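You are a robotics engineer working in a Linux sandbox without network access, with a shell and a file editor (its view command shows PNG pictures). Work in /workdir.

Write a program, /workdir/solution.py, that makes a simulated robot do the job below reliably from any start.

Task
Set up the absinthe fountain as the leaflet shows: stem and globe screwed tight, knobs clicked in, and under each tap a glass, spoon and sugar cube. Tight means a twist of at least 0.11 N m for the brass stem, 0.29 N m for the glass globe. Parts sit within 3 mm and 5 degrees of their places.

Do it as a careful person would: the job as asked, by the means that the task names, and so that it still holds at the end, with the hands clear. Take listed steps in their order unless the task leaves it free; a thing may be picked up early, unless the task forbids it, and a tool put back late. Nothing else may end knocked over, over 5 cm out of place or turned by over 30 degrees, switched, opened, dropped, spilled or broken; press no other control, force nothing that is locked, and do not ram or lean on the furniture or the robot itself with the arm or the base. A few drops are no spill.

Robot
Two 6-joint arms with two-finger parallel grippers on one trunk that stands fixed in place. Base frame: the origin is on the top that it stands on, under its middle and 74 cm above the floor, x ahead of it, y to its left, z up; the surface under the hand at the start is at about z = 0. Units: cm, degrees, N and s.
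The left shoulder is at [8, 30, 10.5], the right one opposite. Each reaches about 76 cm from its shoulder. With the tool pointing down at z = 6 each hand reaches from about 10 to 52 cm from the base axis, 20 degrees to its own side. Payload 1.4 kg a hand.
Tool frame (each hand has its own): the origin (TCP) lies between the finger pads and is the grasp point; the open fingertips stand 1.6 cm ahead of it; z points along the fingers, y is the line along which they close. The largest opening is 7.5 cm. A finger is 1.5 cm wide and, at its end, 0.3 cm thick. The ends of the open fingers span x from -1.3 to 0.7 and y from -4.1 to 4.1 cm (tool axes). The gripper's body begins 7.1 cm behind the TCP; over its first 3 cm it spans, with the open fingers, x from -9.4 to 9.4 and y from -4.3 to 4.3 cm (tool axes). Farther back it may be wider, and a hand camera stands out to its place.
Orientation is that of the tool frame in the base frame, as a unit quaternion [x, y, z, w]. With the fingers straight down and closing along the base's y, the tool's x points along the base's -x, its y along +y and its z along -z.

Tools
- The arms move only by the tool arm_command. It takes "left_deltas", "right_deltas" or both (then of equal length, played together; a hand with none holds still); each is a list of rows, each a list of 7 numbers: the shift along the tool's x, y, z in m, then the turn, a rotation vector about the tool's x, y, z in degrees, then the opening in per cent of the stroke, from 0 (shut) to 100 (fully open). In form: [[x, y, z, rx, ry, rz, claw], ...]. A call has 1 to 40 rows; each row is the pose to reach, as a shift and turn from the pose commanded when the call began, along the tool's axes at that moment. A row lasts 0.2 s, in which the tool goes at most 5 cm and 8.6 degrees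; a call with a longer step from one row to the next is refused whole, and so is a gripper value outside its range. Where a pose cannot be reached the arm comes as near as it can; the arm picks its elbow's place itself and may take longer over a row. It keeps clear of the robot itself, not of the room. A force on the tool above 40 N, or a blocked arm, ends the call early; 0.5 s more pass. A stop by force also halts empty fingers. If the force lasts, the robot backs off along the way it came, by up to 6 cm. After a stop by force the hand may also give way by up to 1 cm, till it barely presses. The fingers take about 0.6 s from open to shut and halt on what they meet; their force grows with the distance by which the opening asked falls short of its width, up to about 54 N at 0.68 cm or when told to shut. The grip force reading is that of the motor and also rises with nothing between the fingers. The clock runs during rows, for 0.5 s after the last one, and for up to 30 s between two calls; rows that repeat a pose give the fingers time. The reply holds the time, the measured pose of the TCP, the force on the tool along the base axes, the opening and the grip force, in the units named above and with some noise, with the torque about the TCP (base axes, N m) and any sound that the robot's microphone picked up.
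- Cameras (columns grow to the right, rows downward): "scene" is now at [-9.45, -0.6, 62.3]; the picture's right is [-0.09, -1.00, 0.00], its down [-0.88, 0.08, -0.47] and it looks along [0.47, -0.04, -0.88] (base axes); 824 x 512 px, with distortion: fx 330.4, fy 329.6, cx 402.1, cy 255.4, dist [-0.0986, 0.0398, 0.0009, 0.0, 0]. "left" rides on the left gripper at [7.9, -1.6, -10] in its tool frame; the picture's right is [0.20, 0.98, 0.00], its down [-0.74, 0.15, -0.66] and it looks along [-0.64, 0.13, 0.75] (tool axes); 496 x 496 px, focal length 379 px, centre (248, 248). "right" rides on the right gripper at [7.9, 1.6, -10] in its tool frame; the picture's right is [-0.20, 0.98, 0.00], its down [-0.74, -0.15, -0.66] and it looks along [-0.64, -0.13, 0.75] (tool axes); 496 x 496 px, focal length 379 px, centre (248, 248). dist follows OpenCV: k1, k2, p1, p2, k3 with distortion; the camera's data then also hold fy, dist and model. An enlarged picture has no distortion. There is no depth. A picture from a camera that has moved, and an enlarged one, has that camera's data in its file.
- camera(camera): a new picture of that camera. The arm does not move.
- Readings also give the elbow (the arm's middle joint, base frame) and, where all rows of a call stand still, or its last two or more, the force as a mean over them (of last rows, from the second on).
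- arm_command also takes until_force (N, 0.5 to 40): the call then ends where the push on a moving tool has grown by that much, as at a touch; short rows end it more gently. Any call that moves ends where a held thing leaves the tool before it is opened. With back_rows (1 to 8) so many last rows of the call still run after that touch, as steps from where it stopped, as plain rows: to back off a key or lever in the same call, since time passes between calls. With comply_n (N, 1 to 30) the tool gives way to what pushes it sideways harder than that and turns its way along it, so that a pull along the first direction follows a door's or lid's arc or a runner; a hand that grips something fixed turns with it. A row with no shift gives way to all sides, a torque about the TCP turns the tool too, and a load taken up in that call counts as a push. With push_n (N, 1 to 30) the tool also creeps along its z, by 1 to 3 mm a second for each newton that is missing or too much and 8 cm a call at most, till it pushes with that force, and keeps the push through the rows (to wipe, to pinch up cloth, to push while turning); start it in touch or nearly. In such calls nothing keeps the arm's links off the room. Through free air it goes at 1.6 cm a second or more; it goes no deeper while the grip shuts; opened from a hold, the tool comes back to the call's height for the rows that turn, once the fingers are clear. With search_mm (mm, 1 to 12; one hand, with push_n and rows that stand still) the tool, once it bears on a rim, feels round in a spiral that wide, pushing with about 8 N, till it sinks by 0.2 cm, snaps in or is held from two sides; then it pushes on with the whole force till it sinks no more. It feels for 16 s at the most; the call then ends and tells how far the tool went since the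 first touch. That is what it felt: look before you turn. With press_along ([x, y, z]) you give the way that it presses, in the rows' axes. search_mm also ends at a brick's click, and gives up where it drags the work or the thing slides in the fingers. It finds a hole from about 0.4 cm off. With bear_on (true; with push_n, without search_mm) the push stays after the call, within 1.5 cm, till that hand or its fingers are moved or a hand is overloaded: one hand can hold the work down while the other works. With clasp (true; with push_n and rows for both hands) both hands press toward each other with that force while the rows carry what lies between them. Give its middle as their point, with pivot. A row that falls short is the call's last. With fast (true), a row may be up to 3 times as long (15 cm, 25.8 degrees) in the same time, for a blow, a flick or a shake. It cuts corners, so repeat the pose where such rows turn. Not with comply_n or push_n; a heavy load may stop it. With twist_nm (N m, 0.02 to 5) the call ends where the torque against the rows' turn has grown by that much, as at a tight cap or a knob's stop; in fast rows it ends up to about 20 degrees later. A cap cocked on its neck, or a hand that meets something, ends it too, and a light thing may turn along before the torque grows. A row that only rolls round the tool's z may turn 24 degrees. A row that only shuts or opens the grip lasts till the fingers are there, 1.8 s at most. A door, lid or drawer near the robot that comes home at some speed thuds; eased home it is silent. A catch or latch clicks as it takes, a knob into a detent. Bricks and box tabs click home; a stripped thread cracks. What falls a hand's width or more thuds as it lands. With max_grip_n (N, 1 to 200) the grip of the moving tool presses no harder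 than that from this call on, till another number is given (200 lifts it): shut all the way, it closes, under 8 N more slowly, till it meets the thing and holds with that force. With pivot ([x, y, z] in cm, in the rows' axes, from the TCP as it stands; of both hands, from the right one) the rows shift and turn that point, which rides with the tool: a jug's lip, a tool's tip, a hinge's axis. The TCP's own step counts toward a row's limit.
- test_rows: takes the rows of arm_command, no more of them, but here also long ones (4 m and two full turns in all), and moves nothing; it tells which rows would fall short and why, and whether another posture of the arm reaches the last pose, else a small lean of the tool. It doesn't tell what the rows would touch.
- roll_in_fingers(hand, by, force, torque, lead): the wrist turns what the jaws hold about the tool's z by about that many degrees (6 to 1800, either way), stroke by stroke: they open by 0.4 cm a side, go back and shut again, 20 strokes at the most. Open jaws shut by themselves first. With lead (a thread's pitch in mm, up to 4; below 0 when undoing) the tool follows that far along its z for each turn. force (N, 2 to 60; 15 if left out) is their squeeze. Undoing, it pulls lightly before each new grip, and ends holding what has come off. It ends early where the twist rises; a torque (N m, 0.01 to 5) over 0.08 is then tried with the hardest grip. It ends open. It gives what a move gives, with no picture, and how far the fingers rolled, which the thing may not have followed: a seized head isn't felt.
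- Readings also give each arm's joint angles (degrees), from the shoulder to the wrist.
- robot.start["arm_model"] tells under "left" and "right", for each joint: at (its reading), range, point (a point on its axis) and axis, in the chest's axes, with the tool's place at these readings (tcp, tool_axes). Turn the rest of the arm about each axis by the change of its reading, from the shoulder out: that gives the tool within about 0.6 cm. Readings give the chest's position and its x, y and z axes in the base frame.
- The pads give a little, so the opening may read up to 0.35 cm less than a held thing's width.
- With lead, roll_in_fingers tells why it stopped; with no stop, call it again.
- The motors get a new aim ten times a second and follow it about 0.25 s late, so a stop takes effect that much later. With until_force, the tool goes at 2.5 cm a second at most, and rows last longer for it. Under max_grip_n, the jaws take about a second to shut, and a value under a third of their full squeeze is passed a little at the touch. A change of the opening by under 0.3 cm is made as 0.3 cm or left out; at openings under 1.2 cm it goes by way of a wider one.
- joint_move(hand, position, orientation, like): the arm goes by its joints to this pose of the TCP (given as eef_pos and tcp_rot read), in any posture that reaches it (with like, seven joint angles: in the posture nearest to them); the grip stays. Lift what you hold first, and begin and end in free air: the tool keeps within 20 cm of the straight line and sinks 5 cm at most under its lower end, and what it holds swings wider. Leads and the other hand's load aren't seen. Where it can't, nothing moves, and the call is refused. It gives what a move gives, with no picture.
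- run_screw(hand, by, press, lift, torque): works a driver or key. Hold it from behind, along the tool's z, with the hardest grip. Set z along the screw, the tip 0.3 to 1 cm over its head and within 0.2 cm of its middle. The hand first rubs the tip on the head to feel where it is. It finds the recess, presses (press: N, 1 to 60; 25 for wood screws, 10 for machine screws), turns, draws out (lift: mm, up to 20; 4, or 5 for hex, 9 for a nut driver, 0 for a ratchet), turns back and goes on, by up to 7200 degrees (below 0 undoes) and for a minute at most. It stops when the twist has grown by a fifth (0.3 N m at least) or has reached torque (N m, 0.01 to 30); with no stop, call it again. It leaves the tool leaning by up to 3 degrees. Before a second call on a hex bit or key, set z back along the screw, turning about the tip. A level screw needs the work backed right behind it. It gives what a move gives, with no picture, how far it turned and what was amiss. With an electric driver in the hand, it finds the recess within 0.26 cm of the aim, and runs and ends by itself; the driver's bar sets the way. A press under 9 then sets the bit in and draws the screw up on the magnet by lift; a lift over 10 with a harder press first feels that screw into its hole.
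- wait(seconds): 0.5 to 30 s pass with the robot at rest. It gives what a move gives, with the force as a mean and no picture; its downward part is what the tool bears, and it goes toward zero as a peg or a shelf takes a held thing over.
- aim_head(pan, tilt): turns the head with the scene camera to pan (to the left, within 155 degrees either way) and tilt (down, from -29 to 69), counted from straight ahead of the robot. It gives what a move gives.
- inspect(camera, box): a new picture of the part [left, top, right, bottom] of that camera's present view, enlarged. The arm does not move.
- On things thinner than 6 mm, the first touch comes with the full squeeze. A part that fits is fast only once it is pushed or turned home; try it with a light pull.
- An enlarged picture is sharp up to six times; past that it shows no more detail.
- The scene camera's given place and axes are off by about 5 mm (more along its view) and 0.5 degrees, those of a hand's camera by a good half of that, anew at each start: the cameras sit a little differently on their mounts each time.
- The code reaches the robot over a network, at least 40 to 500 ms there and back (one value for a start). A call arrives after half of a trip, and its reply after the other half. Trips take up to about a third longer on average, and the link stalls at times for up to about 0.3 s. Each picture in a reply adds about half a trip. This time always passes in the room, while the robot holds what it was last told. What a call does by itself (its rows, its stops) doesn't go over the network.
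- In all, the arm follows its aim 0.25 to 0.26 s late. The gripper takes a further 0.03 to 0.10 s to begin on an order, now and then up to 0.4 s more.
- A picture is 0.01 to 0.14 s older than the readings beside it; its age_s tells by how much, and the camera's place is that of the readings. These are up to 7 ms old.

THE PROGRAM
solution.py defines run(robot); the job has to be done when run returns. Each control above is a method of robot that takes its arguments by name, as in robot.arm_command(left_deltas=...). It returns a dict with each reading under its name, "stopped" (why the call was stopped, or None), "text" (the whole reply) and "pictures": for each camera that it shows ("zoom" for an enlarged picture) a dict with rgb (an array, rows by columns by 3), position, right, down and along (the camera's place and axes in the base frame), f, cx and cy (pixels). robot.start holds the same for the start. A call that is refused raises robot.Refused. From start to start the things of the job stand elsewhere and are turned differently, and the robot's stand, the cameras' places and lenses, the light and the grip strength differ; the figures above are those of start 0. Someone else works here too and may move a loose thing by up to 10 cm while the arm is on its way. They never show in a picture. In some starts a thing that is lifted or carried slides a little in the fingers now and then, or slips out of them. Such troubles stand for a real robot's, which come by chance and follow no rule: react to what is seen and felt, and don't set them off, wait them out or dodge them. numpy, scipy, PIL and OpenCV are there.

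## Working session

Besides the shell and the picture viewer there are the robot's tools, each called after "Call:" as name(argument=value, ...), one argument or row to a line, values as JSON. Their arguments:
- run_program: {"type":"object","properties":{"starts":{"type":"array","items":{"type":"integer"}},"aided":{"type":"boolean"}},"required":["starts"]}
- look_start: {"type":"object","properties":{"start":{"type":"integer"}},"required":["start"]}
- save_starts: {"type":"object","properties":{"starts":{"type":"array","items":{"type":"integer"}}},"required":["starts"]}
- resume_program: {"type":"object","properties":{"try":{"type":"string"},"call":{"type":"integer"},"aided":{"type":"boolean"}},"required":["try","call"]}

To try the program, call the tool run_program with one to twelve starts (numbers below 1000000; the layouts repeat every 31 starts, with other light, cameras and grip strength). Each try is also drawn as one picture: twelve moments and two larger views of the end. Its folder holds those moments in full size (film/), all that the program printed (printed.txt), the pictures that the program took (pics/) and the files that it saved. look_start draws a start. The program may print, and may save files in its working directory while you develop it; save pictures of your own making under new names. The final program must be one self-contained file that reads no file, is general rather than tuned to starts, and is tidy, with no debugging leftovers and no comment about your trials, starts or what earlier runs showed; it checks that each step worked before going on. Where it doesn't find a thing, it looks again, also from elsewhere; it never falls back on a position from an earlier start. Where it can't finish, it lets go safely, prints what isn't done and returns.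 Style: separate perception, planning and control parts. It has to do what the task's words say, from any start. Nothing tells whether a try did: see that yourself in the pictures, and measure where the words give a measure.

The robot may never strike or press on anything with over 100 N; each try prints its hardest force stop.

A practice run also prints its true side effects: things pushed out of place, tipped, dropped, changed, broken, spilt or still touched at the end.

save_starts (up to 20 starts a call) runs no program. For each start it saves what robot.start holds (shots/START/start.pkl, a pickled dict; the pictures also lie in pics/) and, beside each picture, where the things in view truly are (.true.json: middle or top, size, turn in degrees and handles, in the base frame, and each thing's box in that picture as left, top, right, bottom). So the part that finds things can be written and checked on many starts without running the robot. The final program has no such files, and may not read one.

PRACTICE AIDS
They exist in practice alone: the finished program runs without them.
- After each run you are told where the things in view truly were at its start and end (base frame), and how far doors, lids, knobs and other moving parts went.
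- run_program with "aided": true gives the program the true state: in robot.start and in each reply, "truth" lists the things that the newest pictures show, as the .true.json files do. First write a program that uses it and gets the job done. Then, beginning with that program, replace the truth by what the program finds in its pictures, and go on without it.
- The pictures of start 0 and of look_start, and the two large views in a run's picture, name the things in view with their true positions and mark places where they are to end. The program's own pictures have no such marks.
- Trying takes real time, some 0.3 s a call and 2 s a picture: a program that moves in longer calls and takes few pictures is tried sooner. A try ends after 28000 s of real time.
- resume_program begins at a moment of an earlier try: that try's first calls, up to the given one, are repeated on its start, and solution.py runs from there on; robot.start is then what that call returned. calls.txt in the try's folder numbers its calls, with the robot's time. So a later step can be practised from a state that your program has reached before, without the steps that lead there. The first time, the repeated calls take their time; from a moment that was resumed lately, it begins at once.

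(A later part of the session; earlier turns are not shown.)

```bash
cd /workdir && cat src/35_search.py src/40_arm.py src/45_room.py
```

```text
# ------------------------------------------------------------------------------------------------
# Perception: searching pictures for things
# ------------------------------------------------------------------------------------------------

def ramp(value, none, full):
    return np.clip((value - none) / (full - none), 0, 1)


def table_colour(view):
    """The table's colour in a view: the middle one of the brownish colours."""
    colours = np.log(view.blurred(0.7)[::4, ::4].reshape(-1, 3) + 8)
    red, yellow = -np.diff(colours).T
    brown = (red > 0.12) & (yellow > 0.1) & (yellow < 2 * red)
    return np.median(colours[brown] if brown.mean() > 0.03 else colours, 0)


def tint_maps(view, table):
    """How much each pixel looks like each tint, "none" being the bare table.

    Colours count from the table's, so that the light and the camera's cast drop out.
    """
    level = np.log(view.blurred(0.7) + 8) - table
    light, red, yellow = level.mean(2), level[..., 0] - level[..., 1], level[..., 1] - level[..., 2]
    grey = ramp(red, -0.08, -0.16) * ramp(yellow, -0.06, -0.15)
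    greenish = ramp(red + 0.15 * light, -0.13, -0.22)
    maps = {"none": ramp(np.abs(red), 0.16, 0.11) * ramp(np.abs(yellow), 0.18, 0.13) * ramp(light, -0.9, -0.6),
            "brass": ramp(yellow - 0.9 * red, 0.16, 0.28) * (1 - greenish),
            "green": greenish * ramp(yellow, -0.09, -0.02),
            "white": grey * ramp(light, -0.1, 0.3),
            "sugar": grey * ramp(light, -0.1, 0.3),
            "steel": grey * ramp(light, -0.3, 0),
            "clear": ramp(red, -0.06, -0.13) * ramp(yellow, 0, -0.08) * ramp(light, 0.7, 0.5),
            "dark": grey * ramp(light, 0.1, -0.15),
            "wood": ramp(yellow, 0.06, 0.13) * ramp(red, -0.03, 0.02) * ramp(yellow, 0.38, 0.28)}
    return np.array([maps[name] for name in TINTS])


def tint_at(maps, tints, pixels):
    columns, rows = np.moveaxis(pixels.astype(int), -1, 0)
    kept_rows, kept_columns = rows.clip(0, maps.shape[1] - 1), columns.clip(0, maps.shape[2] - 1)
    return maps[tints, kept_rows, kept_columns] * (kept_rows == rows) * (kept_columns == columns)


def grain(kind):
    """The step in which a thing's place is searched for."""
    return 0.8 if kind == "globe" else max(0.45, np.ptp(SHAPES[kind].bounds, axis=0).max() / 32)


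@functools.cache
def silhouette(kind, toward_eye):
    """Points just inside and just outside a thing's silhouette as seen from afar, and the tints inside."""
    sight = unit(toward_eye)
    rows = SHAPES[kind].outline(200 * sight)
    rows = rows[rows[:, 10] > 0]
    rows = rows[np.linspace(0, len(rows) - 1, 90).astype(int)]
    across = unit(np.cross(rows[:, 3:6], sight))
    across *= grain(kind) * np.sign((across * rows[:, 6:9]).sum(1, keepdims=True))
    inner, outer = rows[:, :3] - 0.7 * across, rows[:, :3] + 1.1 * across
    bare = ~hidden_by([Thing(kind, Frame())], outer - 50 * sight, 1e4 * sight)
    return np.array([inner[bare], outer[bare]]), rows[bare, 9].astype(int)


def contrasts(view, maps, kind, pose, shifts):
    """How well the colours show a thing's silhouette when it is shifted from a pose by each of the shifts."""
    eye = apply(inverse(pose), view.frame.world[:3, 3] - shifts.mean(0)) - SHAPES[kind].bounds.mean(0)
    probes, tints = silhouette(kind, tuple(np.round(7 * unit(eye))))
    scores, alive = np.zeros(len(shifts)), np.arange(len(shifts))
    for every in (6, 1):
        pixels = view.project(apply(pose, probes[:, ::every]) + shifts[alive, None, None])[0]
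        inner, outer = np.moveaxis(tint_at(maps, tints[::every], pixels), 1, 0)
        scores[alive] = (inner * (1 - 0.9 * outer)).mean(1)
        alive = np.flatnonzero(scores > 0.2)
    return scores


def floor_under(spots, things):
    """The height on which a part would lie at each spot."""
    heights = np.zeros(len(spots))
    for thing in things:
        if thing.kind in FLOORS:
            local = apply(inverse(thing.pose), spots)[:, :2]
            heights[(np.abs(local) < thing.shape.bounds[1, :2]).all(1)] = FLOORS[thing.kind]
    return heights


def sightings(view, maps, kind, attitudes, area, known, count=6):
    """The likeliest poses at which a view may show a thing. The area is given by two corners."""
    shape, step, eye, found = SHAPES[kind], grain(kind), view.frame.world[:3, 3], []
    spots = np.stack(np.meshgrid(*[np.arange(*limits, step) for limits in np.transpose(area)], 0), -1).reshape(-1, 3)
    spots[:, 2] = floor_under(spots, known) if kind in PARTS and kind != "spoon" else 0
    main_tint = np.bincount(silhouette(kind, (3, 3, 6))[1]).argmax()
    blur = max(0.6, 0.3 * np.median(np.ptp(shape.bounds, axis=0))) * view.f / norm(eye - spots.mean(0))
    nearby = cv2.GaussianBlur(maps[main_tint], (0, 0), blur)[None]
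    for attitude in attitudes:
        middles = spots + apply(attitude, shape.bounds.mean(0))
        chosen = np.flatnonzero(tint_at(nearby, 0, view.project(middles)[0]) > 0.1)
        chosen = chosen[~hidden_by(view.blockers, middles[chosen], eye)]
        for thing in known:
            chosen = chosen[thing.shape.distance(apply(inverse(thing.pose), middles[chosen])) > -0.1]
        period = 360 // len(TURNS[kind]) if abs(attitude[2, 2]) > 0.99 else 360
        turn = min(70 * step / norm(apply(attitude, shape.corners)[:, :2]).max(), 20)
        poses = rot_z(np.arange(0, period, turn)) @ attitude
        cells = np.unique(np.round(4 * unit(eye - middles[chosen])), axis=0, return_inverse=True)[1].ravel()
        for cell in np.unique(cells):
            shifts = spots[chosen[cells == cell]]
            scores = np.array([contrasts(view, maps, kind, pose, shifts) for pose in poses])
            for i, j in zip(*np.unravel_index(np.argsort(-scores, axis=None)[:150], scores.shape)):
                if scores[i, j] > 0.25:
                    found.append((scores[i, j], Thing(kind, Frame(shift(*shifts[j]) @ poses[i]))))
    kept, passed = [], []
    for _, thing in sorted(found, key=lambda item: -item[0]):
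        if len(kept) < count and not any(alike(kind, thing.pose, pose, 6 * step, 50) for pose in passed):
            passed.append(thing.pose)
            kept += [] if intrudes(thing, known, 1 + step) else [thing]
    return kept


def intrudes(thing, others, depth):
    """Whether a thing and another would stick into each other, by this depth or with a good part."""
    for other in others:
        apart = norm(other.middle - thing.middle)
        for a, b in ((thing, other), (other, thing)) if apart < 45 else ():
            gaps = b.shape.distance(apply(inverse(b.pose) @ a.pose, a.shape.skin))
            if gaps.min() < -depth or (gaps < -0.1 * depth).mean() > 0.3 or (a.kind == b.kind and apart < 1.4):
                return True
    return False


def misfit(kind, pose, goal):
    """Distance and angle between two poses of a thing, leaving out turns that change nothing."""
    middle = SHAPES[kind].bounds.mean(0)
    if len(TURNS[kind]) > 4:
        angle = lean(inverse(goal) @ pose)
    else:
        angle = min(gap(pose, goal @ turn)[1] for turn in TURNS[kind])
    return norm(apply(pose, middle) - apply(goal, middle)), angle


def alike(kind, pose, other, distance, angle):
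    apart, turned = misfit(kind, pose, other)
    return apart < distance and turned < angle


def likeness(view, maps, thing, others):
    """How well a view shows a thing: by its colours, and by edges all round it with the right tint inside."""
    trace, eye = Trace(view, thing, others), view.frame.world[:3, 3]
    if not trace.usable or trace.visible < 0.4:
        return 0.0
    trace.find_edges(4 * trace.noise + 2)
    points, step = trace.points(), 0.6 * grain(thing.kind)
    pixels, across = view.project(points)[0], max(1.5, step * trace.scale) * trace.normals
    beside = points + step * trace.normals @ view.frame.world[:3, :2].T
    bare = trace.rim & ~hidden_by([thing], beside + 30 * unit(beside - eye), eye)
    tinted = tint_at(maps, trace.tints, pixels - across) * (1 - 0.7 * tint_at(maps, trace.tints, pixels + 1.6 * across))
    scores = trace.misses(1.2 * trace.noise)[1] * (0.25 + 0.75 * tinted)
    sides = np.argsort(np.arctan2(*(pixels - pixels.mean(0))[bare].T))
    if len(sides) < 10:
        return 0.0
    worst = min(scores[bare][side].mean() for side in np.array_split(sides, 5))
    edges = scores[bare].mean() * (0.7 + 0.3 * min(1, 2.5 * worst)) * min(1, 0.5 + 0.7 * trace.visible)
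    return (edges + contrasts(view, maps, thing.kind, thing.pose, np.zeros((1, 3)))[0]) / 2


# ------------------------------------------------------------------------------------------------
# Planning: the arms
# ------------------------------------------------------------------------------------------------

LOWER = np.array([-140, -88, 28, -88, -88, -118.0])
UPPER = np.array([140, 118, 175, 88, 88, 118.0])
RAISED = np.array([0, -10, 80, 40, 0, 0.0])
PARKED = np.array([0, -24, 76, -14, 0, 0.0])
UPPER_ARM, FOREARM, WRIST = np.array([0, 0, 26.4]), np.array([-6, 0, 24.5]), np.array([0, 0, 7.4])
TOOL = np.array([4.4, 0, 16.63])

# How far an arm's readings may be off: the place and lean of its foot, then its six joints.
ARM_SPREAD = np.array([1.1, 0.7, 0.4, 0.5, 0.7, 0.3, 0.6, 0.6, 0.8, 2.6, 1.9, 2.6])
STIFFNESS = np.array([80, 80, 80, 10, 10, 10.0])   # of the joints, in N m a radian
ARM_PLAY = np.diag(np.square([0.08] * 3 + [math.radians(0.25)] * 3))


def link_frames(foot, q):
    """The frames of the six links and of the tool, for any number of postures."""
    q = np.moveaxis(np.asarray(q, float), -1, 0)
    joints = [rot_z(q[0]), shift(2, 0, 0) @ rot_y(q[1]), shift(*UPPER_ARM) @ rot_y(q[2]),
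              shift(*FOREARM) @ rot_y(q[3]), shift(*WRIST) @ rot_x(q[4]), rot_z(q[5]), shift(*TOOL)]
    return list(itertools.accumulate(joints, np.matmul, initial=foot))[1:]


def joint_angles(T):
    """The postures that put the tool at poses given from the arm's foot, or as near as the arm gets."""
    wrist = T[..., :3, 3] - T[..., :3, :3] @ TOOL
    swing = np.degrees(np.arctan2(wrist[..., 1], wrist[..., 0]))
    M = rot_z(-swing) @ T
    pitch = (np.arctan2(M[..., 0, 2], M[..., 2, 2]) + 1) % (2 * np.pi) - 1
    ahead, high = norm(wrist[..., :2]) - 2 - WRIST[2] * np.sin(pitch), wrist[..., 2] - WRIST[2] * np.cos(pitch)
    a, b = norm(UPPER_ARM), norm(FOREARM)
    bend = np.arccos(np.clip((ahead ** 2 + high ** 2 - a * a - b * b) / (2 * a * b), -1, 1))
    shoulder = np.arctan2(ahead, high) - np.arctan2(b * np.sin(bend), a + b * np.cos(bend))
    elbow = bend + math.atan2(-FOREARM[0], FOREARM[2])
    rest = [shoulder, elbow, pitch - shoulder - elbow, -np.arcsin(np.clip(M[..., 1, 2], -1, 1)),
            np.arctan2(M[..., 1, 0], M[..., 1, 1])]
    return np.stack([swing] + [np.degrees(angle) for angle in rest], -1)


def joint_room(q):
    """Degrees left to a joint's limit, or till the wrist is over the arm's foot; below zero past that."""
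    pitches = np.radians(np.cumsum(q[..., 1:4], -1))
    links = np.array([UPPER_ARM, FOREARM, WRIST])
    out = 2 + np.sin(pitches) @ links[:, 2] + np.cos(pitches) @ links[:, 0]
    return np.minimum(np.minimum(q - LOWER, UPPER - q).min(-1), 2 * (out - 8.5))


class Arm:
    """One arm: its readings, and what the cameras have shown about where it truly is."""

    def __init__(self, name, side):
        self.name, self.side = name, side
        self.foot = shift(6, 30 * side, 10.5)
        self.error, self.doubt = np.zeros(len(ARM_SPREAD)), np.diag(ARM_SPREAD ** 2)
        self.slack = np.eye(4)
        self.frame = Frame()
        self.lens = Frame(parent=self.frame)
        self.q = self.reading = self.width = self.aim = None
        self.held = self.grip = self.source = None   # what it holds, how, and where that was taken from
        self.seat = None                             # the held thing's pose in the hand, and its covariance
        self.opening, self.engaged = OPENING, False
        self.snags, self.mishaps = [], []            # postures in which it met something, or anything went wrong
        self.palm = Thing("palm", self.frame, PALM)
        self.pedestal = Thing("pedestal", Frame(self.foot), PEDESTAL)
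        self.guard = Thing("guard", Frame(self.foot), GUARD)
        self.lens_mount = Thing("lens mount", self.frame, lens_mount_shape(side))
        self.link_shapes = [Shape().solid(rod(a - 0.7 * r * unit(np.subtract(b, a)),
                                              b + 0.7 * r * unit(np.subtract(b, a)), r))
                            for _, a, b, r in LINKS]

    def read(self, reply):
        self.reading = pose_of(Rotation.from_quat(reply[self.name + "_tcp_rot"]).as_matrix(),
                               reply[self.name + "_eef_pos"])
        self.width = reply[self.name + "_width"]
        self._update()

    def _update(self):
        self.q = self._posture(self.error)
        self.frame.reset(self.present())

    def _foot_as_read(self, error):
        return self.foot @ from_twist(np.concatenate([error[:3], np.radians(error[3:6])]))

    def _posture(self, error):
        """The true posture behind the present reading, if that has these errors."""
        return joint_angles(inverse(self._foot_as_read(error)) @ self.reading @ self.slack) - error[6:]

    def as_read(self, q):
        """What the tool's pose reads as when the arm truly stands in a posture."""
        return link_frames(self._foot_as_read(self.error), q + self.error[6:])[-1] @ inverse(self.slack)

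    def links(self, q):
        return link_frames(self.foot, q)

    def tool(self, q):
        return self.links(q)[-1]

    def present(self):
        return self.tool(self.q)

    def solve(self, T):
        return joint_angles(inverse(self.foot) @ T)

    def _screws(self, q, point):
        """How each joint (rows) shifts a point of the tool, in m, and turns the tool."""
        frames = self.links(q)
        axes = np.stack([frame[..., :3, k] for frame, k in zip(frames, (2, 1, 1, 1, 0, 2))], -2)
        levers = point - np.stack([frame[..., :3, 3] for frame in frames[:6]], -2)
        return np.concatenate([np.cross(axes, levers / 100), axes], -1)

    def pressing(self, q, point, down, twist=0):
        """What to command so that the soft joints, held at q, press down on a point and twist clockwise."""
        return q - np.degrees(self._screws(q, point) @ [0, 0, down, 0, 0, twist] / STIFFNESS)

    def _sensitivity(self):
        """How the tool's true pose changes with each of the errors."""
        reading, columns = self.as_read(self.q), []
        for nudge in 0.01 * np.eye(len(self.error)):
            error = self.error + nudge
            changed = link_frames(self._foot_as_read(error), self.q + error[6:])[-1] @ inverse(self.slack)
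            columns.append(to_twist(inverse(changed) @ reading) / 0.01)
        return np.column_stack(columns)

    def loosen(self):
        """Frees the tool's frame for a fit, as far as it is in doubt."""
        self.slack = np.eye(4)
        self._update()
        J = self._sensitivity()
        self.frame.reset(spread=J @ self.doubt @ J.T + ARM_PLAY)

    def learn(self):
        """Takes what a fit made of the tool's frame into the arm's model; the slack takes the rest."""
        frame = self.frame
        gain = self.doubt @ self._sensitivity().T @ np.linalg.inv(frame.covariance)
        self.error = self.error + gain @ to_twist(inverse(frame.expected) @ frame.pose)
        self.doubt = self.doubt - gain @ (frame.covariance - frame.posterior) @ gain.T
        self.doubt = self.doubt + np.diag((0.02 * ARM_SPREAD) ** 2)
        self.slack = inverse(self.reading) @ self.as_read(self.solve(frame.pose))
        self._update()

    def fingers(self):
        return Thing("fingers", self.frame, fingers_shape(round(self.width, 1)))

    def _body(self, q, frame):
        frames = self.links(q)
        links = [Thing("link", Frame(frames[link[0]]), shape) for link, shape in zip(LINKS, self.link_shapes)]
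        hand = [Thing(part.kind, frame, part.shape) for part in (self.palm, self.lens_mount, self.fingers())]
        return hand + links + [self.pedestal]

    def body(self):
        """The arm as it stands now, as things."""
        return self._body(self.q, self.frame)

    def parked_body(self):
        return self._body(PARKED, Frame(self.tool(PARKED)))


# ------------------------------------------------------------------------------------------------
# Planning: clearance and paths
# ------------------------------------------------------------------------------------------------

TRAVEL_GAP = 1.5     # kept from everything on the way
FAR = 4.0            # clearances are not told apart beyond this
EFFORT = np.array([0.5, 0.5, 0.4, 0.25, 0.2, 0.12])   # cm that a degree of each joint may move the hand
POLE = Thing("pole", Frame(), Shape().solid(rod((0, 0, 0), (0, 0, 3), 6))
             .solid(np.vstack([rod((0, 0, 0), (0, 0, 30), 3.5), rod((-9, 0, 55), (-9, 0, 70), 9)])))


def fence(x, y, height=200):
    return Thing("fence", Frame(), Shape().solid(box_corners(x, y, (-10, height))))


def flank(y):
    """Room for whatever may stand on the table beside the job: low things in front, a leaflet behind."""
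    profile = (14, -10), (14, 14), (66, 28), (200, 28), (200, -10)
    return Thing("fence", Frame(), Shape().solid([(x, side, z) for x, z in profile for side in y]))


REACH = np.array([(-3, -105), (71, 105)])        # two corners of the area in which the arms work
UNSEEN = fence((14, 200), (-200, 200), 11)       # where parts may stand that are not found yet


def link_balls():
    rows = []
    for link, a, b, radius in LINKS:
        count = int(norm(np.subtract(b, a)) / radius) + 2
        rows.append((link, np.linspace(a, b, count), np.full(count, radius)))
    return rows


LINK_BALLS = link_balls()


def distances(things, points, radii, floor=0):
    """The least distance from each row of balls to the things and the table."""
    least = np.minimum((points[..., 2] - radii).min(-1) - floor, FAR)
    low, high = (points - radii[:, None]).min(1) - FAR, (points + radii[:, None]).max(1) + FAR
    for thing in things:
        corners = thing.corners()
        rows = np.flatnonzero(((low < corners.max(0)) & (high > corners.min(0))).all(1))
        if len(rows):
            local = apply(inverse(thing.pose), points[rows])
            outside = np.maximum(np.maximum(thing.shape.bounds[0] - local, local - thing.shape.bounds[1]), 0)
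            boxed = norm(outside) - radii
            row, ball = np.nonzero(boxed < least[rows, None].clip(0.01))
            found = thing.shape.distance(local[row, ball]) - radii[ball]
            np.minimum.at(least, rows[row], np.where(outside[row, ball].any(1),
                                                     np.maximum(found, boxed[row, ball]), found))
    return least


class Space:
    """The free space of one arm among things that stand still."""

    def __init__(self, arm, things):
        self.arm, self.things = arm, list(things) + [POLE]

    def clearance(self, q, width, load=None):
        """For each posture, the least distance of the arm, and of a load's points, from anything."""
        q = np.atleast_2d(q)
        result = np.full(len(q), -9.0)
        good = joint_room(q) > 0
        if not good.any():
            return result
        frames = self.arm.links(q[good])
        balls = [finger_balls(round(width, 1)), hand_balls(self.arm.side)]
        balls = np.vstack(balls + ([] if load is None else [np.column_stack([load, np.zeros(len(load))])]))
        hand, radii = apply(frames[-1], balls[:, :3]), balls[:, 3]
        links = [apply(frames[link], centres) for link, centres, _ in LINK_BALLS]
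        limbs = np.concatenate([links[0][:, 2:]] + links[1:], 1)
        limb_radii = np.concatenate([r for _, _, r in LINK_BALLS])[2:]
        from_shoulder = apply(inverse(frames[1]), hand)
        from_shoulder[..., 2] -= from_shoulder[..., 2].clip(0, UPPER_ARM[2])
        result[good] = np.min([distances(self.things + [self.arm.pedestal, self.arm.guard], hand, radii),
                               distances(self.things, limbs, limb_radii) - 0.5,
                               (norm(from_shoulder) - radii).min(1) - LINKS[0][3]], 0)
        for snag in self.arm.snags:
            result = np.minimum(result, norm((q - snag) * EFFORT) / 2 - 0.3)
        return result

    def shades(self, q, point, eye):
        """In which postures the arm hides a point from an eye."""
        frames, hand = self.arm.links(q), hand_balls(self.arm.side)
        centres = [apply(frames[-1], hand[:, :3])] + [apply(frames[link], c) for link, c, _ in LINK_BALLS]
        radii = np.concatenate([hand[:, 3]] + [r for _, _, r in LINK_BALLS])
        return (norm(np.cross(np.concatenate(centres, 1) - point, unit(eye - point))) < radii + 0.5).any(1)

    def levelled(self, q, upright):
        """Postures near q in which a way given in the tool frame points straight up."""
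        if upright is None:
            return q
        T = self.arm.tool(q)
        way = T[:, :3, :3] @ upright
        turn = unit(np.cross(way, UP)) * np.arccos(way[:, 2:].clip(-1, 1))
        T[:, :3, :3] = Rotation.from_rotvec(turn).as_matrix() @ T[:, :3, :3]
        return self.arm.solve(T)

    def leg(self, a, b, upright):
        """Postures from a to b, close enough together for a check."""
        share = np.linspace(0, 1, int(np.abs(b - a) @ EFFORT) + 3)[:, None]
        q = a + share * (b - a)
        level = self.levelled(q, upright)
        return level + (1 - share) * (a - level[0]) + share * (b - level[-1])

    def path(self, start, goal, width, load=None, upright=None):
        """Legs of postures that lead from start to goal, or None. Two trees grow till they meet."""
        random, ends = np.random.default_rng(0), np.array([start, goal])
        end_gaps, end_points = self.clearance(ends, width, load), self.arm.tool(ends)[:, :3, 3]

        def stretch(a, b):
            """The free beginning of the leg from a to b, and whether that is all of it."""
            q = self.leg(a, b, upright)
            away = norm(self.arm.tool(q)[:, None, :3, 3] - end_points)
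            needed = np.minimum((end_gaps - 0.15 + 0.25 * away).min(1), TRAVEL_GAP)
            free = (self.clearance(q[1:], width, load) >= needed[1:]) & (np.abs(np.diff(q, axis=0)).max(1) < 20)
            return (q, True) if free.all() else (q[:free.argmin() + 1], False)

        def nearest(tree, q):
            return tree[norm((np.array([branch[-1] for branch in tree]) - q) * EFFORT).argmin()]

        if stretch(start, goal)[1]:
            return [self.leg(start, goal, upright)]
        trees, routes = ([[start]], [[goal]]), []
        for turn in range(900):
            if len(routes) >= (4 if turn < 150 else 1):
                break
            tree, other = trees[turn % 2], trees[1 - turn % 2]
            targets = start + (random.random((12, 1)) * 1.6 - 0.3).clip(0, 1) * (goal - start)
            targets += random.normal(size=(12, 6)) * random.random((12, 1)) * [35, 25, 25, 35, 30, 30]
            targets[:, 1] -= 25 * random.random(12)
            targets = self.levelled(targets.clip(LOWER + 4, UPPER - 4), upright)
            target = targets[(self.clearance(targets, width, load) > TRAVEL_GAP + 1).argmax()]
            branch = nearest(tree, target)
            q, whole = stretch(branch[-1], target)
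            if not whole and (len(q) < 5 or not stretch(branch[-1], target := q[len(q) * 2 // 3])[1]):
                continue
            tree.append(branch + [target])
            for facing in (other[0], nearest(other, target)):
                if stretch(target, facing[-1])[1]:
                    routes.append((tree[-1] + facing[::-1])[::-1 if turn % 2 else 1])
                    break
        for route in routes:
            for i in range(len(route)):
                j = next((j for j in range(len(route) - 1, i + 1, -1) if stretch(route[i], route[j])[1]), i + 1)
                del route[i + 1:j]
        best = min(routes, key=lambda r: (norm(np.diff(r, axis=0) * EFFORT) + 6).sum(), default=None)
        return best and [self.leg(a, b, upright) for a, b in zip(best, best[1:])]
```

```bash
cd /workdir && cat src/47_grasps.py src/48_places.py
```

```text
# ------------------------------------------------------------------------------------------------
# Planning: grasps and stops
# ------------------------------------------------------------------------------------------------

LENS = (7.9, 0, -10)   # about where a hand's camera is, in the tool frame
LIFT = 2.0   # a thing is lifted and lowered by this much straight up


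class Grip:
    """A family of grasps on one kind of thing: tool poses in the thing's frame.

    A spot is a point of the thing and how far ahead of the grasp point it lies. Tilts count from
    fingers that point down the thing's axis. Each row of `poses` is one grasp, repeated for all the
    thing's like turns. The open hand comes and goes by `back`. A grip that is not `firm` only
    serves to move a thing about on the table. In a `flat` one the pads square the thing up.
    """

    def __init__(self, kind, width, force, spots, tilts, best_tilt, ways=(np.eye(4),), spare=0.9, back=3.5,
                 firm=True, flat=False):
        self.width, self.force, self.opening = width, force, min(OPENING, width + 2 * spare)
        self.back, self.firm, self.flat = back, firm, flat
        shut, opened = finger_balls(width), np.vstack([finger_balls(self.opening), hand_balls(1)])
        poses, costs = [], []
        for (rank, (spot, depth)), tilt, way in itertools.product(enumerate(spots), tilts, ways):
            pose = shift(*spot) @ way @ rot_y(180 - tilt) @ shift(0, 0, -depth)
            gaps = [(SHAPES[kind].distance(apply(pose, b[:, :3])) - b[:, 3]).min() for b in (shut, opened)]
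            if (gaps[0] > -0.1 or not firm) and gaps[1] > 0.2:
                hidden = hidden_by([Thing("fingers", Frame(pose), fingers_shape(width))], SHAPES[kind].skin,
                                   apply(pose, LENS)).mean()
                poses.append(TURNS[kind] @ pose)
                costs.append(min(abs(tilt - best_tilt) / 30, 1.5) + 0.5 * rank + 3 * hidden + 4 * (not firm))
        self.poses, self.costs = np.array(poses), np.array(costs)


def on_axis(*spots):
    return [((0, 0, height), depth) for height, depth in spots]


SIDEWAYS = (54, 62, 70, 78, 86, 98, 112, 126, -72, -84, -96, -110, -124)
GRIPS = {
    "stem": [Grip("stem", 2.44, 50, on_axis((6.8, 0.55), (8.8, 0.55)), SIDEWAYS, 64, back=4.5)],
    "glass": [Grip("glass", 5.8, 18, on_axis((9.0, 0)), (-15, 0, 12, 24, 36, 48, 60, 74, 88, -88), 20, back=4.5)],
    "spoon": [Grip("spoon", 1.0, 25, [((0, -6.9, 0.1), 0.8)], (-36, -24, -12, 0, 12, 24, 33, 42), 10,
                   rot_z([90, 270]), 0.8, 2.5)],
    "cube": [Grip("cube", 1.6, 10, on_axis((1.05, 1.1), (1.15, 1.25)), (-15, 0, 12, 24, 34, 44, 52, 60, 68), 5,
                  spare=0.55, back=2.5, flat=True)],
    "crossarm": [Grip("crossarm", 3.3, 40, on_axis((1.9, 0.3), (2.5, 1.1)), (10, 24, 34, 43, 50), 35,
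                      rot_z(range(0, 180, 15)))],
    "knob": [Grip("knob", 1.76, 50, on_axis((2.7, 1.05), (2.7, 1.28)), SIDEWAYS, 62, spare=0.7, back=3),
             Grip("knob", 1.9, 20, on_axis((2.7, 1.28)), (75, 100, 128), 90, rot_x([-30, 30, 150, 210]), 1.0, 3, False),
             Grip("knob", 3.6, 20, on_axis((1.8, 1.28)), (75, 100, 128), 90, rot_x([-90, 90]), 0.7, 3, False)],
    "globe": [Grip("globe", 5.4, 40, on_axis((10.5, 0.5)), (15, 40, 50, 60, 70, 80, 90, -90), 62, back=4.5)],
    "lid": [Grip("lid", 1.56, 35, on_axis((3.15, 0.95), (3.3, 1.2)), (0, 20, 40, 48, 52, 56), 50, back=2.5)],
}
TWISTS = {
    "stem": Grip("stem", 2.44, 50, on_axis((6.8, 0.3), (8.8, 0.3)), (36, 44, 52, 60, 70, 80), 55, back=4),
    "globe": Grip("globe", 5.4, 40, on_axis((10.5, 0.3)), (40, 48, 56, 64, 72, 80), 60, back=4),
}
HOVER = 0.5
PUSH = Grip("knob", 0, 30, on_axis((KNOB_HEIGHT + HOVER, 1.6)), range(-28, 44, 4), 0, spare=0, back=2.5)


def pose_costs(space, grip, tools, lift, caution=0):
    """What it costs to take or leave a thing with the tool at these poses; infinite where it can't.

    A caution of 1 widens the margins, and one of -1 narrows them.
    """
    shape, tools, least_room = tools.shape[:-2], tools.reshape(-1, 4, 4), 2.5 + 2 * caution
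    stages = [(0, 0, grip.opening, 0.08), (0, lift, grip.width, 0.5), (grip.back, 0, grip.opening, 0.5),
              (grip.back / 2, 0, grip.opening, 0.2), (0, lift / 2, grip.width, 0.2)]
    balls = np.vstack([finger_balls(grip.opening)[:8], hand_balls(space.arm.side)[[0, 3, -1]]])
    alive = np.flatnonzero((tools[:, 2, :3] @ balls[:, :3].T + tools[:, 2, 3:] > balls[:, 3] - 0.1).all(1))
    costs = np.zeros(len(tools))
    for check in (False, True):
        for back, up, width, needed in stages if check else stages[:3]:
            q = space.arm.solve(shift(0, 0, up) @ tools[alive] @ shift(0, 0, -back))
            room = np.minimum(joint_room(q), 81 - np.abs(q[:, 4]))
            alive, q, room = alive[room > least_room], q[room > least_room], room[room > least_room]
            if check and len(alive):
                gaps = space.clearance(q, width)
                spare = np.maximum(gaps - needed - caution * (0.1 + 0.4 * needed), 0)
                costs[alive] += 2 / room + (q[:, 4] / 170) ** 2 + 0.25 * np.maximum(2 - gaps, 0) + 0.2 / (spare + 0.25)
                costs[alive] += sum(2 * np.exp(-(norm((q - bad) * EFFORT) / 7) ** 2) for bad in space.arm.mishaps)
                alive = alive[spare > 0]
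    result = np.full(len(tools), np.inf)
    result[alive] = costs[alive]
    return result.reshape(shape)


class Goal:
    """Where a thing is to go: equally good poses, on the base if one is given, each with a cost.

    The thing comes straight down from `lift` above.
    """

    def __init__(self, poses, base=None, lift=LIFT, costs=0):
        self.local, self.base, self.lift = np.reshape(poses, (-1, 4, 4)), base, lift
        self.costs = np.broadcast_to(costs, len(self.local))

    @property
    def poses(self):
        return self.local if self.base is None else self.base.pose @ self.local

    @property
    def pose(self):
        return self.poses[0]

    def only(self, index):
        return Goal(self.local[index], self.base, self.lift)


Hold = collections.namedtuple("Hold", "arm grip grasp")
Route = collections.namedtuple("Route", "cost hold first_stop")


def cheapest_chain(first, last, holding, links, detour):
    """The cheapest run of holds that changes at up to three stops: its cost, first hold and stops."""
    reached, trail, best = first, [], (np.inf, None, [])
    for _ in range(3):
        arrivals = reached + links
        departures = (arrivals.min(1) + detour)[:, None] + links + holding
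        trail.append((arrivals.argmin(1), departures.argmin(0)))
        reached = departures.min(0)
        if (reached + last).min() < best[0]:
            hold, halts = (reached + last).argmin(), []
            for came_with, halted_at in reversed(trail):
                halts.insert(0, halted_at[hold])
                hold = came_with[halts[0]]
            best = (reached + last).min(), hold, halts
    return best


class Planner:
    """Finds how a thing gets to its goal: with which arm and grasp, and by which stops on the table."""

    def __init__(self, arms, things, eye):
        self.arms, self.things, self.eye = arms, things, eye
        self.spots, self.table = np.zeros((0, 2)), np.zeros((0, 2))
        self.fences, self.caution = [UNSEEN], 0

    def mark_out(self):
        """Takes the table to lie between the parts seen so far, and keeps the arms from going far beyond them."""
        self.spots = np.vstack([self.spots] + [t.corners()[:, :2] for t in self.things if t.kind in PARTS | FLOORS])
        sides = ConvexHull(self.spots).equations
        grid = np.array(list(itertools.product(np.arange(14, 52, 4.0), np.arange(*REACH[:, 1], 4.0))))
        self.table = grid[(grid @ sides[:, :2].T + sides[:, 2]).max(1) < 1]
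        right, left = self.spots[:, 1].min(), self.spots[:, 1].max()
        known = [right, left] + [thing.position[1] for thing in self.things if thing.kind in BULK]
        self.fences = [fence((REACH[1, 0], 200), (-200, 200)), fence((-200, -28), (-200, 200)),
                       fence((-200, 200), (-200, min(right - 30, -62))), fence((-200, 200), (max(left + 30, 62), 200)),
                       flank((-200, min(known) - 10)), flank((max(known) + 10, 200))]

    def imagine(self, gone=(), added=(), caution=None):
        """A planner for the table as it will be without some things and with others."""
        planner = copy.copy(self)
        planner.things = [thing for thing in self.things if thing not in gone] + list(added)
        planner.caution = self.caution if caution is None else caution
        return planner

    def space(self, arm, without=None, other_parked=True):
        """The arm's free space. What rides on a thing is left out with it."""
        other = self.arms[arm is self.arms[0]]
        things = [thing for thing in self.things if not (without and thing.frame.rides_on(without.frame))]
        things += [Thing(thing.kind, thing.frame, BULK[thing.kind]) for thing in things if thing.kind in BULK]
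        return Space(arm, things + self.fences + (other.parked_body() if other_parked else other.body()))

    def viewpoints(self, arm, point, thing=None):
        """Postures in which a hand's camera looks down at a point, on a thing or not, the handiest first."""
        random, count = np.random.default_rng(0), 4000
        tools = (rot_z(random.uniform(-180, 180, count)) @ rot_y(random.uniform(100, 185, count))
                 @ rot_z(random.normal(0, 12, count)))
        sight = tools[:, :3, :3] @ arm.mount[:3, :3] @ unit([0, -0.33, 1])
        reach = random.uniform(24, 55, count)
        eyes = point - reach[:, None] * sight
        tools[:, :3, 3] = eyes - tools[:, :3, :3] @ arm.mount[:3, 3]
        q = arm.solve(tools)
        good = (self.space(arm).clearance(q, OPENING) > 3.4) & (joint_room(q) > 6) & (sight[:, 2] < -0.3)
        if thing:
            good[good] = ~hidden_by([other for other in self.things if other is not thing], eyes[good], point)
        return q[good][np.argsort(reach[good] + 20 * sight[good, 2])[:60]]

    def goal_costs(self, space, grip, goal, grasps, in_hand=False):
        """The cost of each grasp (rows) at each of a goal's poses (columns)."""
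        tools = goal.poses @ grasps[:, None]
        costs = pose_costs(space, grip, tools, goal.lift, -1 if in_hand else self.caution) + goal.costs
        good = np.isfinite(costs)
        if good.any() and goal.base:
            costs[good] += 1.5 * space.shades(space.arm.solve(tools[good]), goal.pose[:3, 3], self.eye)
        return costs if grip.firm or not goal.base else costs + np.inf

    def stops(self, thing, goal):
        """Poses in which a thing could be set down on the way, the handiest first, and their costs.

        A held thing can also go back to where it was taken from.
        """
        others = [other for other in self.things if other is not thing]
        if thing.kind == "spoon":
            poses = [glass.pose @ rot_z(yaw) @ shift(0, 0, GLASS_HEIGHT) for glass in others
                     if glass.kind == "glass" and lean(glass.pose) < 5 for yaw in range(0, 360, 20)]
            others, margin = [other for other in others if other.kind != "glass"], 0.8
        else:
            attitudes = RESTS[thing.kind][:1]
            attitudes += [rest for rest in RESTS[thing.kind][1:] if abs(lean(rest) - lean(thing.pose)) < 20]
            turned = [rot_z(yaw) @ attitude for attitude in attitudes
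                      for yaw in range(0, 360 // len(TURNS[thing.kind]) if lean(attitude) < 1 else 360, 30)]
            poses = shift(*self.table.T, 0)[:, None] @ np.array(turned)
            others, margin = others + [POLE] + [arm.pedestal for arm in self.arms], 2.5
        poses = np.reshape(poses, (-1, 4, 4))
        outline = thing.shape.skin[::len(thing.shape.skin) // 30 + 1]
        poses = poses[distances(others, apply(poses, outline), np.zeros(len(outline)), -FAR) > margin]
        costs = 5 + 0.02 * (norm(poses[:, :3, 3] - thing.position) + norm(poses[:, :3, 3] - goal.pose[:3, 3]))
        order = np.argsort(costs + np.random.default_rng(0).exponential(1.5, len(costs)))
        sources = np.reshape([arm.source for arm in self.arms if arm.held is thing], (-1, 4, 4))
        return np.vstack([sources, poses[order]]), np.append([6] * len(sources), costs[order])

    def route(self, thing, goal, by_stops=True):
        """The best way to the goal from the table or from the hand that holds the thing, or None."""
        spaces = {arm: self.space(arm, thing) for arm in self.arms}
        held = next((Hold(arm, arm.grip, inverse(thing.frame.pose)) for arm in self.arms if arm.held is thing), None)
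        families = [(arm, grip, grip.poses[:, 0], False) for arm in self.arms for grip in GRIPS[thing.kind]]
        holding = np.concatenate([grip.costs for _, grip, *_ in families])
        holds, first = [], []
        for arm, grip, *_ in families:
            costs = pose_costs(spaces[arm], grip, thing.pose @ grip.poses, LIFT, self.caution) + (np.inf if held else 0)
            holds += [Hold(arm, grip, row[turn]) for row, turn in zip(grip.poses, costs.argmin(1))]
            first += list(costs.min(1) + grip.costs)
        if held:
            families.append((held.arm, held.grip, held.grasp[None], True))
            holds, first, holding = holds + [held], first + [0], np.append(holding, np.inf)

        def leaving(where):
            return np.concatenate([self.goal_costs(spaces[arm], grip, where, grasps, in_hand)
                                   for arm, grip, grasps, in_hand in families])

        first, last = np.array(first), leaving(goal).min(1)
        if np.isfinite(first + last).any():
            return Route((first + last).min(), holds[(first + last).argmin()], goal)
        if not by_stops or np.isinf(first).all() or np.isinf(last).all():
            return None
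        (stops, detours), turns = self.stops(thing, goal), TURNS[thing.kind]
        links, cost = np.zeros((0, len(holds))), np.inf
        while len(links) < min(len(stops), 600):
            costs = leaving(Goal(stops[len(links):len(links) + 40, None] @ turns))
            links = np.vstack([links, costs.reshape(len(holds), -1, len(turns)).min(2).T])
            cost, hold, halts = cheapest_chain(first, last, holding, links, detours[:len(links)])
            if np.isfinite(cost) and len(links) >= 120 * len(halts) - 40:
                break
        return Route(cost, holds[hold], Goal(stops[halts[0]] @ turns)) if np.isfinite(cost) else None

    def hold(self, thing, grip):
        """The handiest hold on a thing that is to stay about where it is, and its cost."""
        best = np.inf, None
        for arm in self.arms:
            costs = pose_costs(self.space(arm, thing), grip, thing.pose @ grip.poses, 0.7) + grip.costs[:, None]
            if costs.min() < best[0]:
                best = costs.min(), Hold(arm, grip, grip.poses.reshape(-1, 4, 4)[costs.argmin()])
        return best

    def staging(self, thing, goal, present):
        """Poses on the table, free now as well, from which a thing will get to its goal in one go."""
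        both = self.imagine(added=[other for other in present.things if other not in self.things])
        others = self.imagine([thing])
        handy = (pose for pose in both.stops(thing, goal)[0][:300]
                 if others.route(Thing(thing.kind, Frame(pose)), goal, False))
        return np.array(list(itertools.islice(handy, 20)))

    def stroke(self, thing):
        """The best hold to turn an upright part clockwise, or None, and by how many degrees at a time."""
        grip, best = TWISTS[thing.kind], (np.inf, None, 0)
        for arm in self.arms:
            costs = pose_costs(self.space(arm, thing), grip, thing.pose @ grip.poses, 0.4)
            worst = np.maximum.accumulate([np.roll(costs, steps, 1) for steps in range(11)])[3:]
            total = worst + grip.costs[:, None] + 30 / np.arange(3, 11)[:, None, None]
            steps, row, turn = np.unravel_index(total.argmin(), total.shape)
            if total.min() < best[0]:
                best = total.min(), Hold(arm, grip, grip.poses[row, turn]), 10 * (steps + 3)
        return best[1:]

    def push(self, knob):
        """The hold in which pushing a knob strains the wrist least, or None. Fingertips on top serve best."""
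        best = np.inf, None
        for arm, grip in itertools.product(self.arms, (PUSH, GRIPS["knob"][0])):
            grasps = grip.poses.reshape(-1, 4, 4)
            costs = pose_costs(self.space(arm, None if grip is PUSH else knob), grip, knob.pose @ grasps, 0.5)
            q = arm.solve(knob.pose @ grasps)
            costs += np.abs(arm.pressing(q, knob.position, 10) - q).max(1) + 5 * (grip is not PUSH)
            if costs.min() < best[0]:
                best = costs.min(), Hold(arm, grip, grasps[costs.argmin()])
        return best[1]


# ------------------------------------------------------------------------------------------------
# Planning: the leaflet's places, and which part goes to which
# ------------------------------------------------------------------------------------------------

RIM = SLAB_TOP + GLASS_HEIGHT
HUB_SEAT = BOSS_TOP + STEM_COLLAR
GLOBE_SEAT = HUB_SEAT + HUB_HEIGHT

SCREWED = {"stem": 0.3, "globe": 0.5}   # twists to be read at the wrist in N m, with room for its friction

# How a part in its place may be off: along and about its own axes.
ON_PIN, ON_LEVEL = (0.02, 0.02, 0.25, 0.15, 0.15, 0.01), (0.25, 0.25, 0.02, 0.2, 0.2, 4)
FREEDOM = {"stem": ON_PIN, "glass": ON_LEVEL, "spoon": ON_LEVEL, "cube": ON_LEVEL, "knob": ON_PIN, "globe": ON_PIN,
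           "crossarm": (0.02, 0.02, 0.2, 0.3, 0.3, 3), "lid": (0.15, 0.15, 0.15, 3, 3, 0.01)}


class Place:
    """A part's pose in the base's frame, the place that it rests on, and the thing that is in it.

    The part is lowered from `lift` above its goal, which lies `proud` above the pose.
    """

    def __init__(self, kind, x, z, lift, under=None, proud=0.0):
        self.kind, self.pose, self.lift, self.under, self.proud = kind, shift(x, 0, z), lift, under, proud
        self.thing, self.done = None, False

    def carrier(self, base):
        """The thing that the part is measured from, and its pose in that thing's frame."""
        if self.kind in ("knob", "lid") and self.under.thing:
            return self.under.thing, inverse(self.under.pose) @ self.pose
        return base, self.pose

    def goal(self, base):
        """The lid may come in aslant, since a hand hardly reaches down from so high."""
        carrier, pose = self.carrier(base)
        leans = np.array([0, 6, 12] if self.kind == "lid" else [0])[:, None]
        raised = pose @ shift(0, 0, self.proud + SHAPES[self.kind].bounds[1, 0] * np.sin(np.radians(leans)))
        turns = TURNS[self.kind]
        return Goal(raised @ turns @ rot_y(-leans), carrier, self.lift, np.repeat(0.4 * leans, len(turns)))

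    def seat(self, thing, base, height=0.0):
        """Says that a thing is in this place, or so much above it."""
        carrier, pose = self.carrier(base)
        self.thing, thing.frame.parent = thing, carrier.frame
        thing.frame.reset(shift(0, 0, height) @ pose, FREEDOM[self.kind])

    def error(self, base):
        """How far the part is from its place, in cm and degrees."""
        carrier, pose = self.carrier(base)
        return misfit(self.kind, self.thing.pose, carrier.pose @ pose)

    def is_right(self, base, places):
        """Stricter while a part is easy to get at. The crossarm is swung straight once its knobs are in."""
        distance, angle = self.error(base)
        later = [place for place in places[places.index(self):] if place.thing and place.kind != self.kind]
        borne = sum(place.done for place in places if place.under is self)
        limit = (4.5, 4.5, 1.2, 2.0)[borne] if self.kind == "crossarm" else 3.5
        return distance < (0.25 if later or self.kind in SCREWED else 0.18) and angle < limit


def leaflet_places():
    """The places in the order of the leaflet's steps."""
    stem = Place("stem", 0, BOSS_TOP, 2.3, proud=0.35)
    glasses = [Place("glass", x, SLAB_TOP, 2) for x in (-RING_X, RING_X)]
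    spoons = [Place("spoon", glass.pose[0, 3], RIM, 1.5, glass) for glass in glasses]
    cubes = [Place("cube", spoon.pose[0, 3], RIM + SPOON_THICKNESS, 1.5, spoon) for spoon in spoons]
    crossarm = Place("crossarm", 0, HUB_SEAT, 5.3, stem)
    knobs = [Place("knob", x, HUB_SEAT + SOCKET_TOP - KNOB_PIN, 2.6, crossarm) for x in (-SOCKET_X, SOCKET_X)]
    globe = Place("globe", 0, GLOBE_SEAT, 2, crossarm, proud=0.3)
    lid = Place("lid", 0, GLOBE_SEAT + GLOBE_HEIGHT - LID_PLUG, 2, globe)
    return [stem, *glasses, *spoons, *cubes, crossarm, *knobs, globe, lid]


Rehearsal = collections.namedtuple("Rehearsal", "cost thing place stuck after")


def rehearse(planner, base, things, places):
    """Tries in the mind each order in which like things may go to their places, and returns the best.

    It tells which thing goes first and where, which get stuck, and how the table is afterward.
    """
    for by_stops in (False, True):
        options = []
        for ordered, filled in itertools.product(*map(itertools.permutations, (things, places))):
            cost, stuck, ahead = 0, [], planner
            for thing, place in zip(ordered, filled):
                route = ahead.route(thing, place.goal(base), by_stops)
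                cost += route.cost if route else 60 + 10 * (thing is ordered[0])
                stuck += [] if route else [(thing, place, ahead)]
                ahead = ahead.imagine([thing], [Thing(thing.kind, Frame(base.pose @ place.pose))])
            options.append(Rehearsal(cost, ordered[0], filled[0], stuck, ahead))
        best = min(options, key=lambda option: option.cost)
        if not best.stuck:
            break
    return best


def foresee(planner, base, things, places):
    """Rehearses the rest of the job with wide margins: what it costs, and which things get stuck."""
    planner, cost, stuck = planner.imagine(caution=1), 0, []
    for kind, group in itertools.groupby(places, lambda place: place.kind):
        like = [thing for thing in things if thing.kind == kind]
        if like:
            step = rehearse(planner, base, like, list(group))
            planner, cost, stuck = step.after, cost + step.cost, stuck + step.stuck
    return cost, stuck


def hemmed_in(planner, base, things, places):
    """The things that the half-built fountain will put out of reach, each with better spots for it.

    The spoons' handles may point to either side; while none is laid, the better side is taken.
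    """
    spoons = [place for place in places if place.kind == "spoon"]
    options = []
    for _ in range(2 if len(spoons) == 2 else 1):
        for place in spoons if len(spoons) == 2 else ():
            place.pose = place.pose @ rot_z(180)
        options.append((*foresee(planner, base, things, places), [place.pose for place in spoons]))
    _, stuck, poses = min(options, key=lambda option: option[0])
    for place, pose in zip(spoons, poses):
        place.pose = pose
    for thing, place, ahead in stuck:
        spots = ahead.staging(thing, place.goal(base), planner) if thing.kind != "spoon" else []
        if len(spots):
            yield thing, Goal(spots[:, None] @ TURNS[thing.kind])
```

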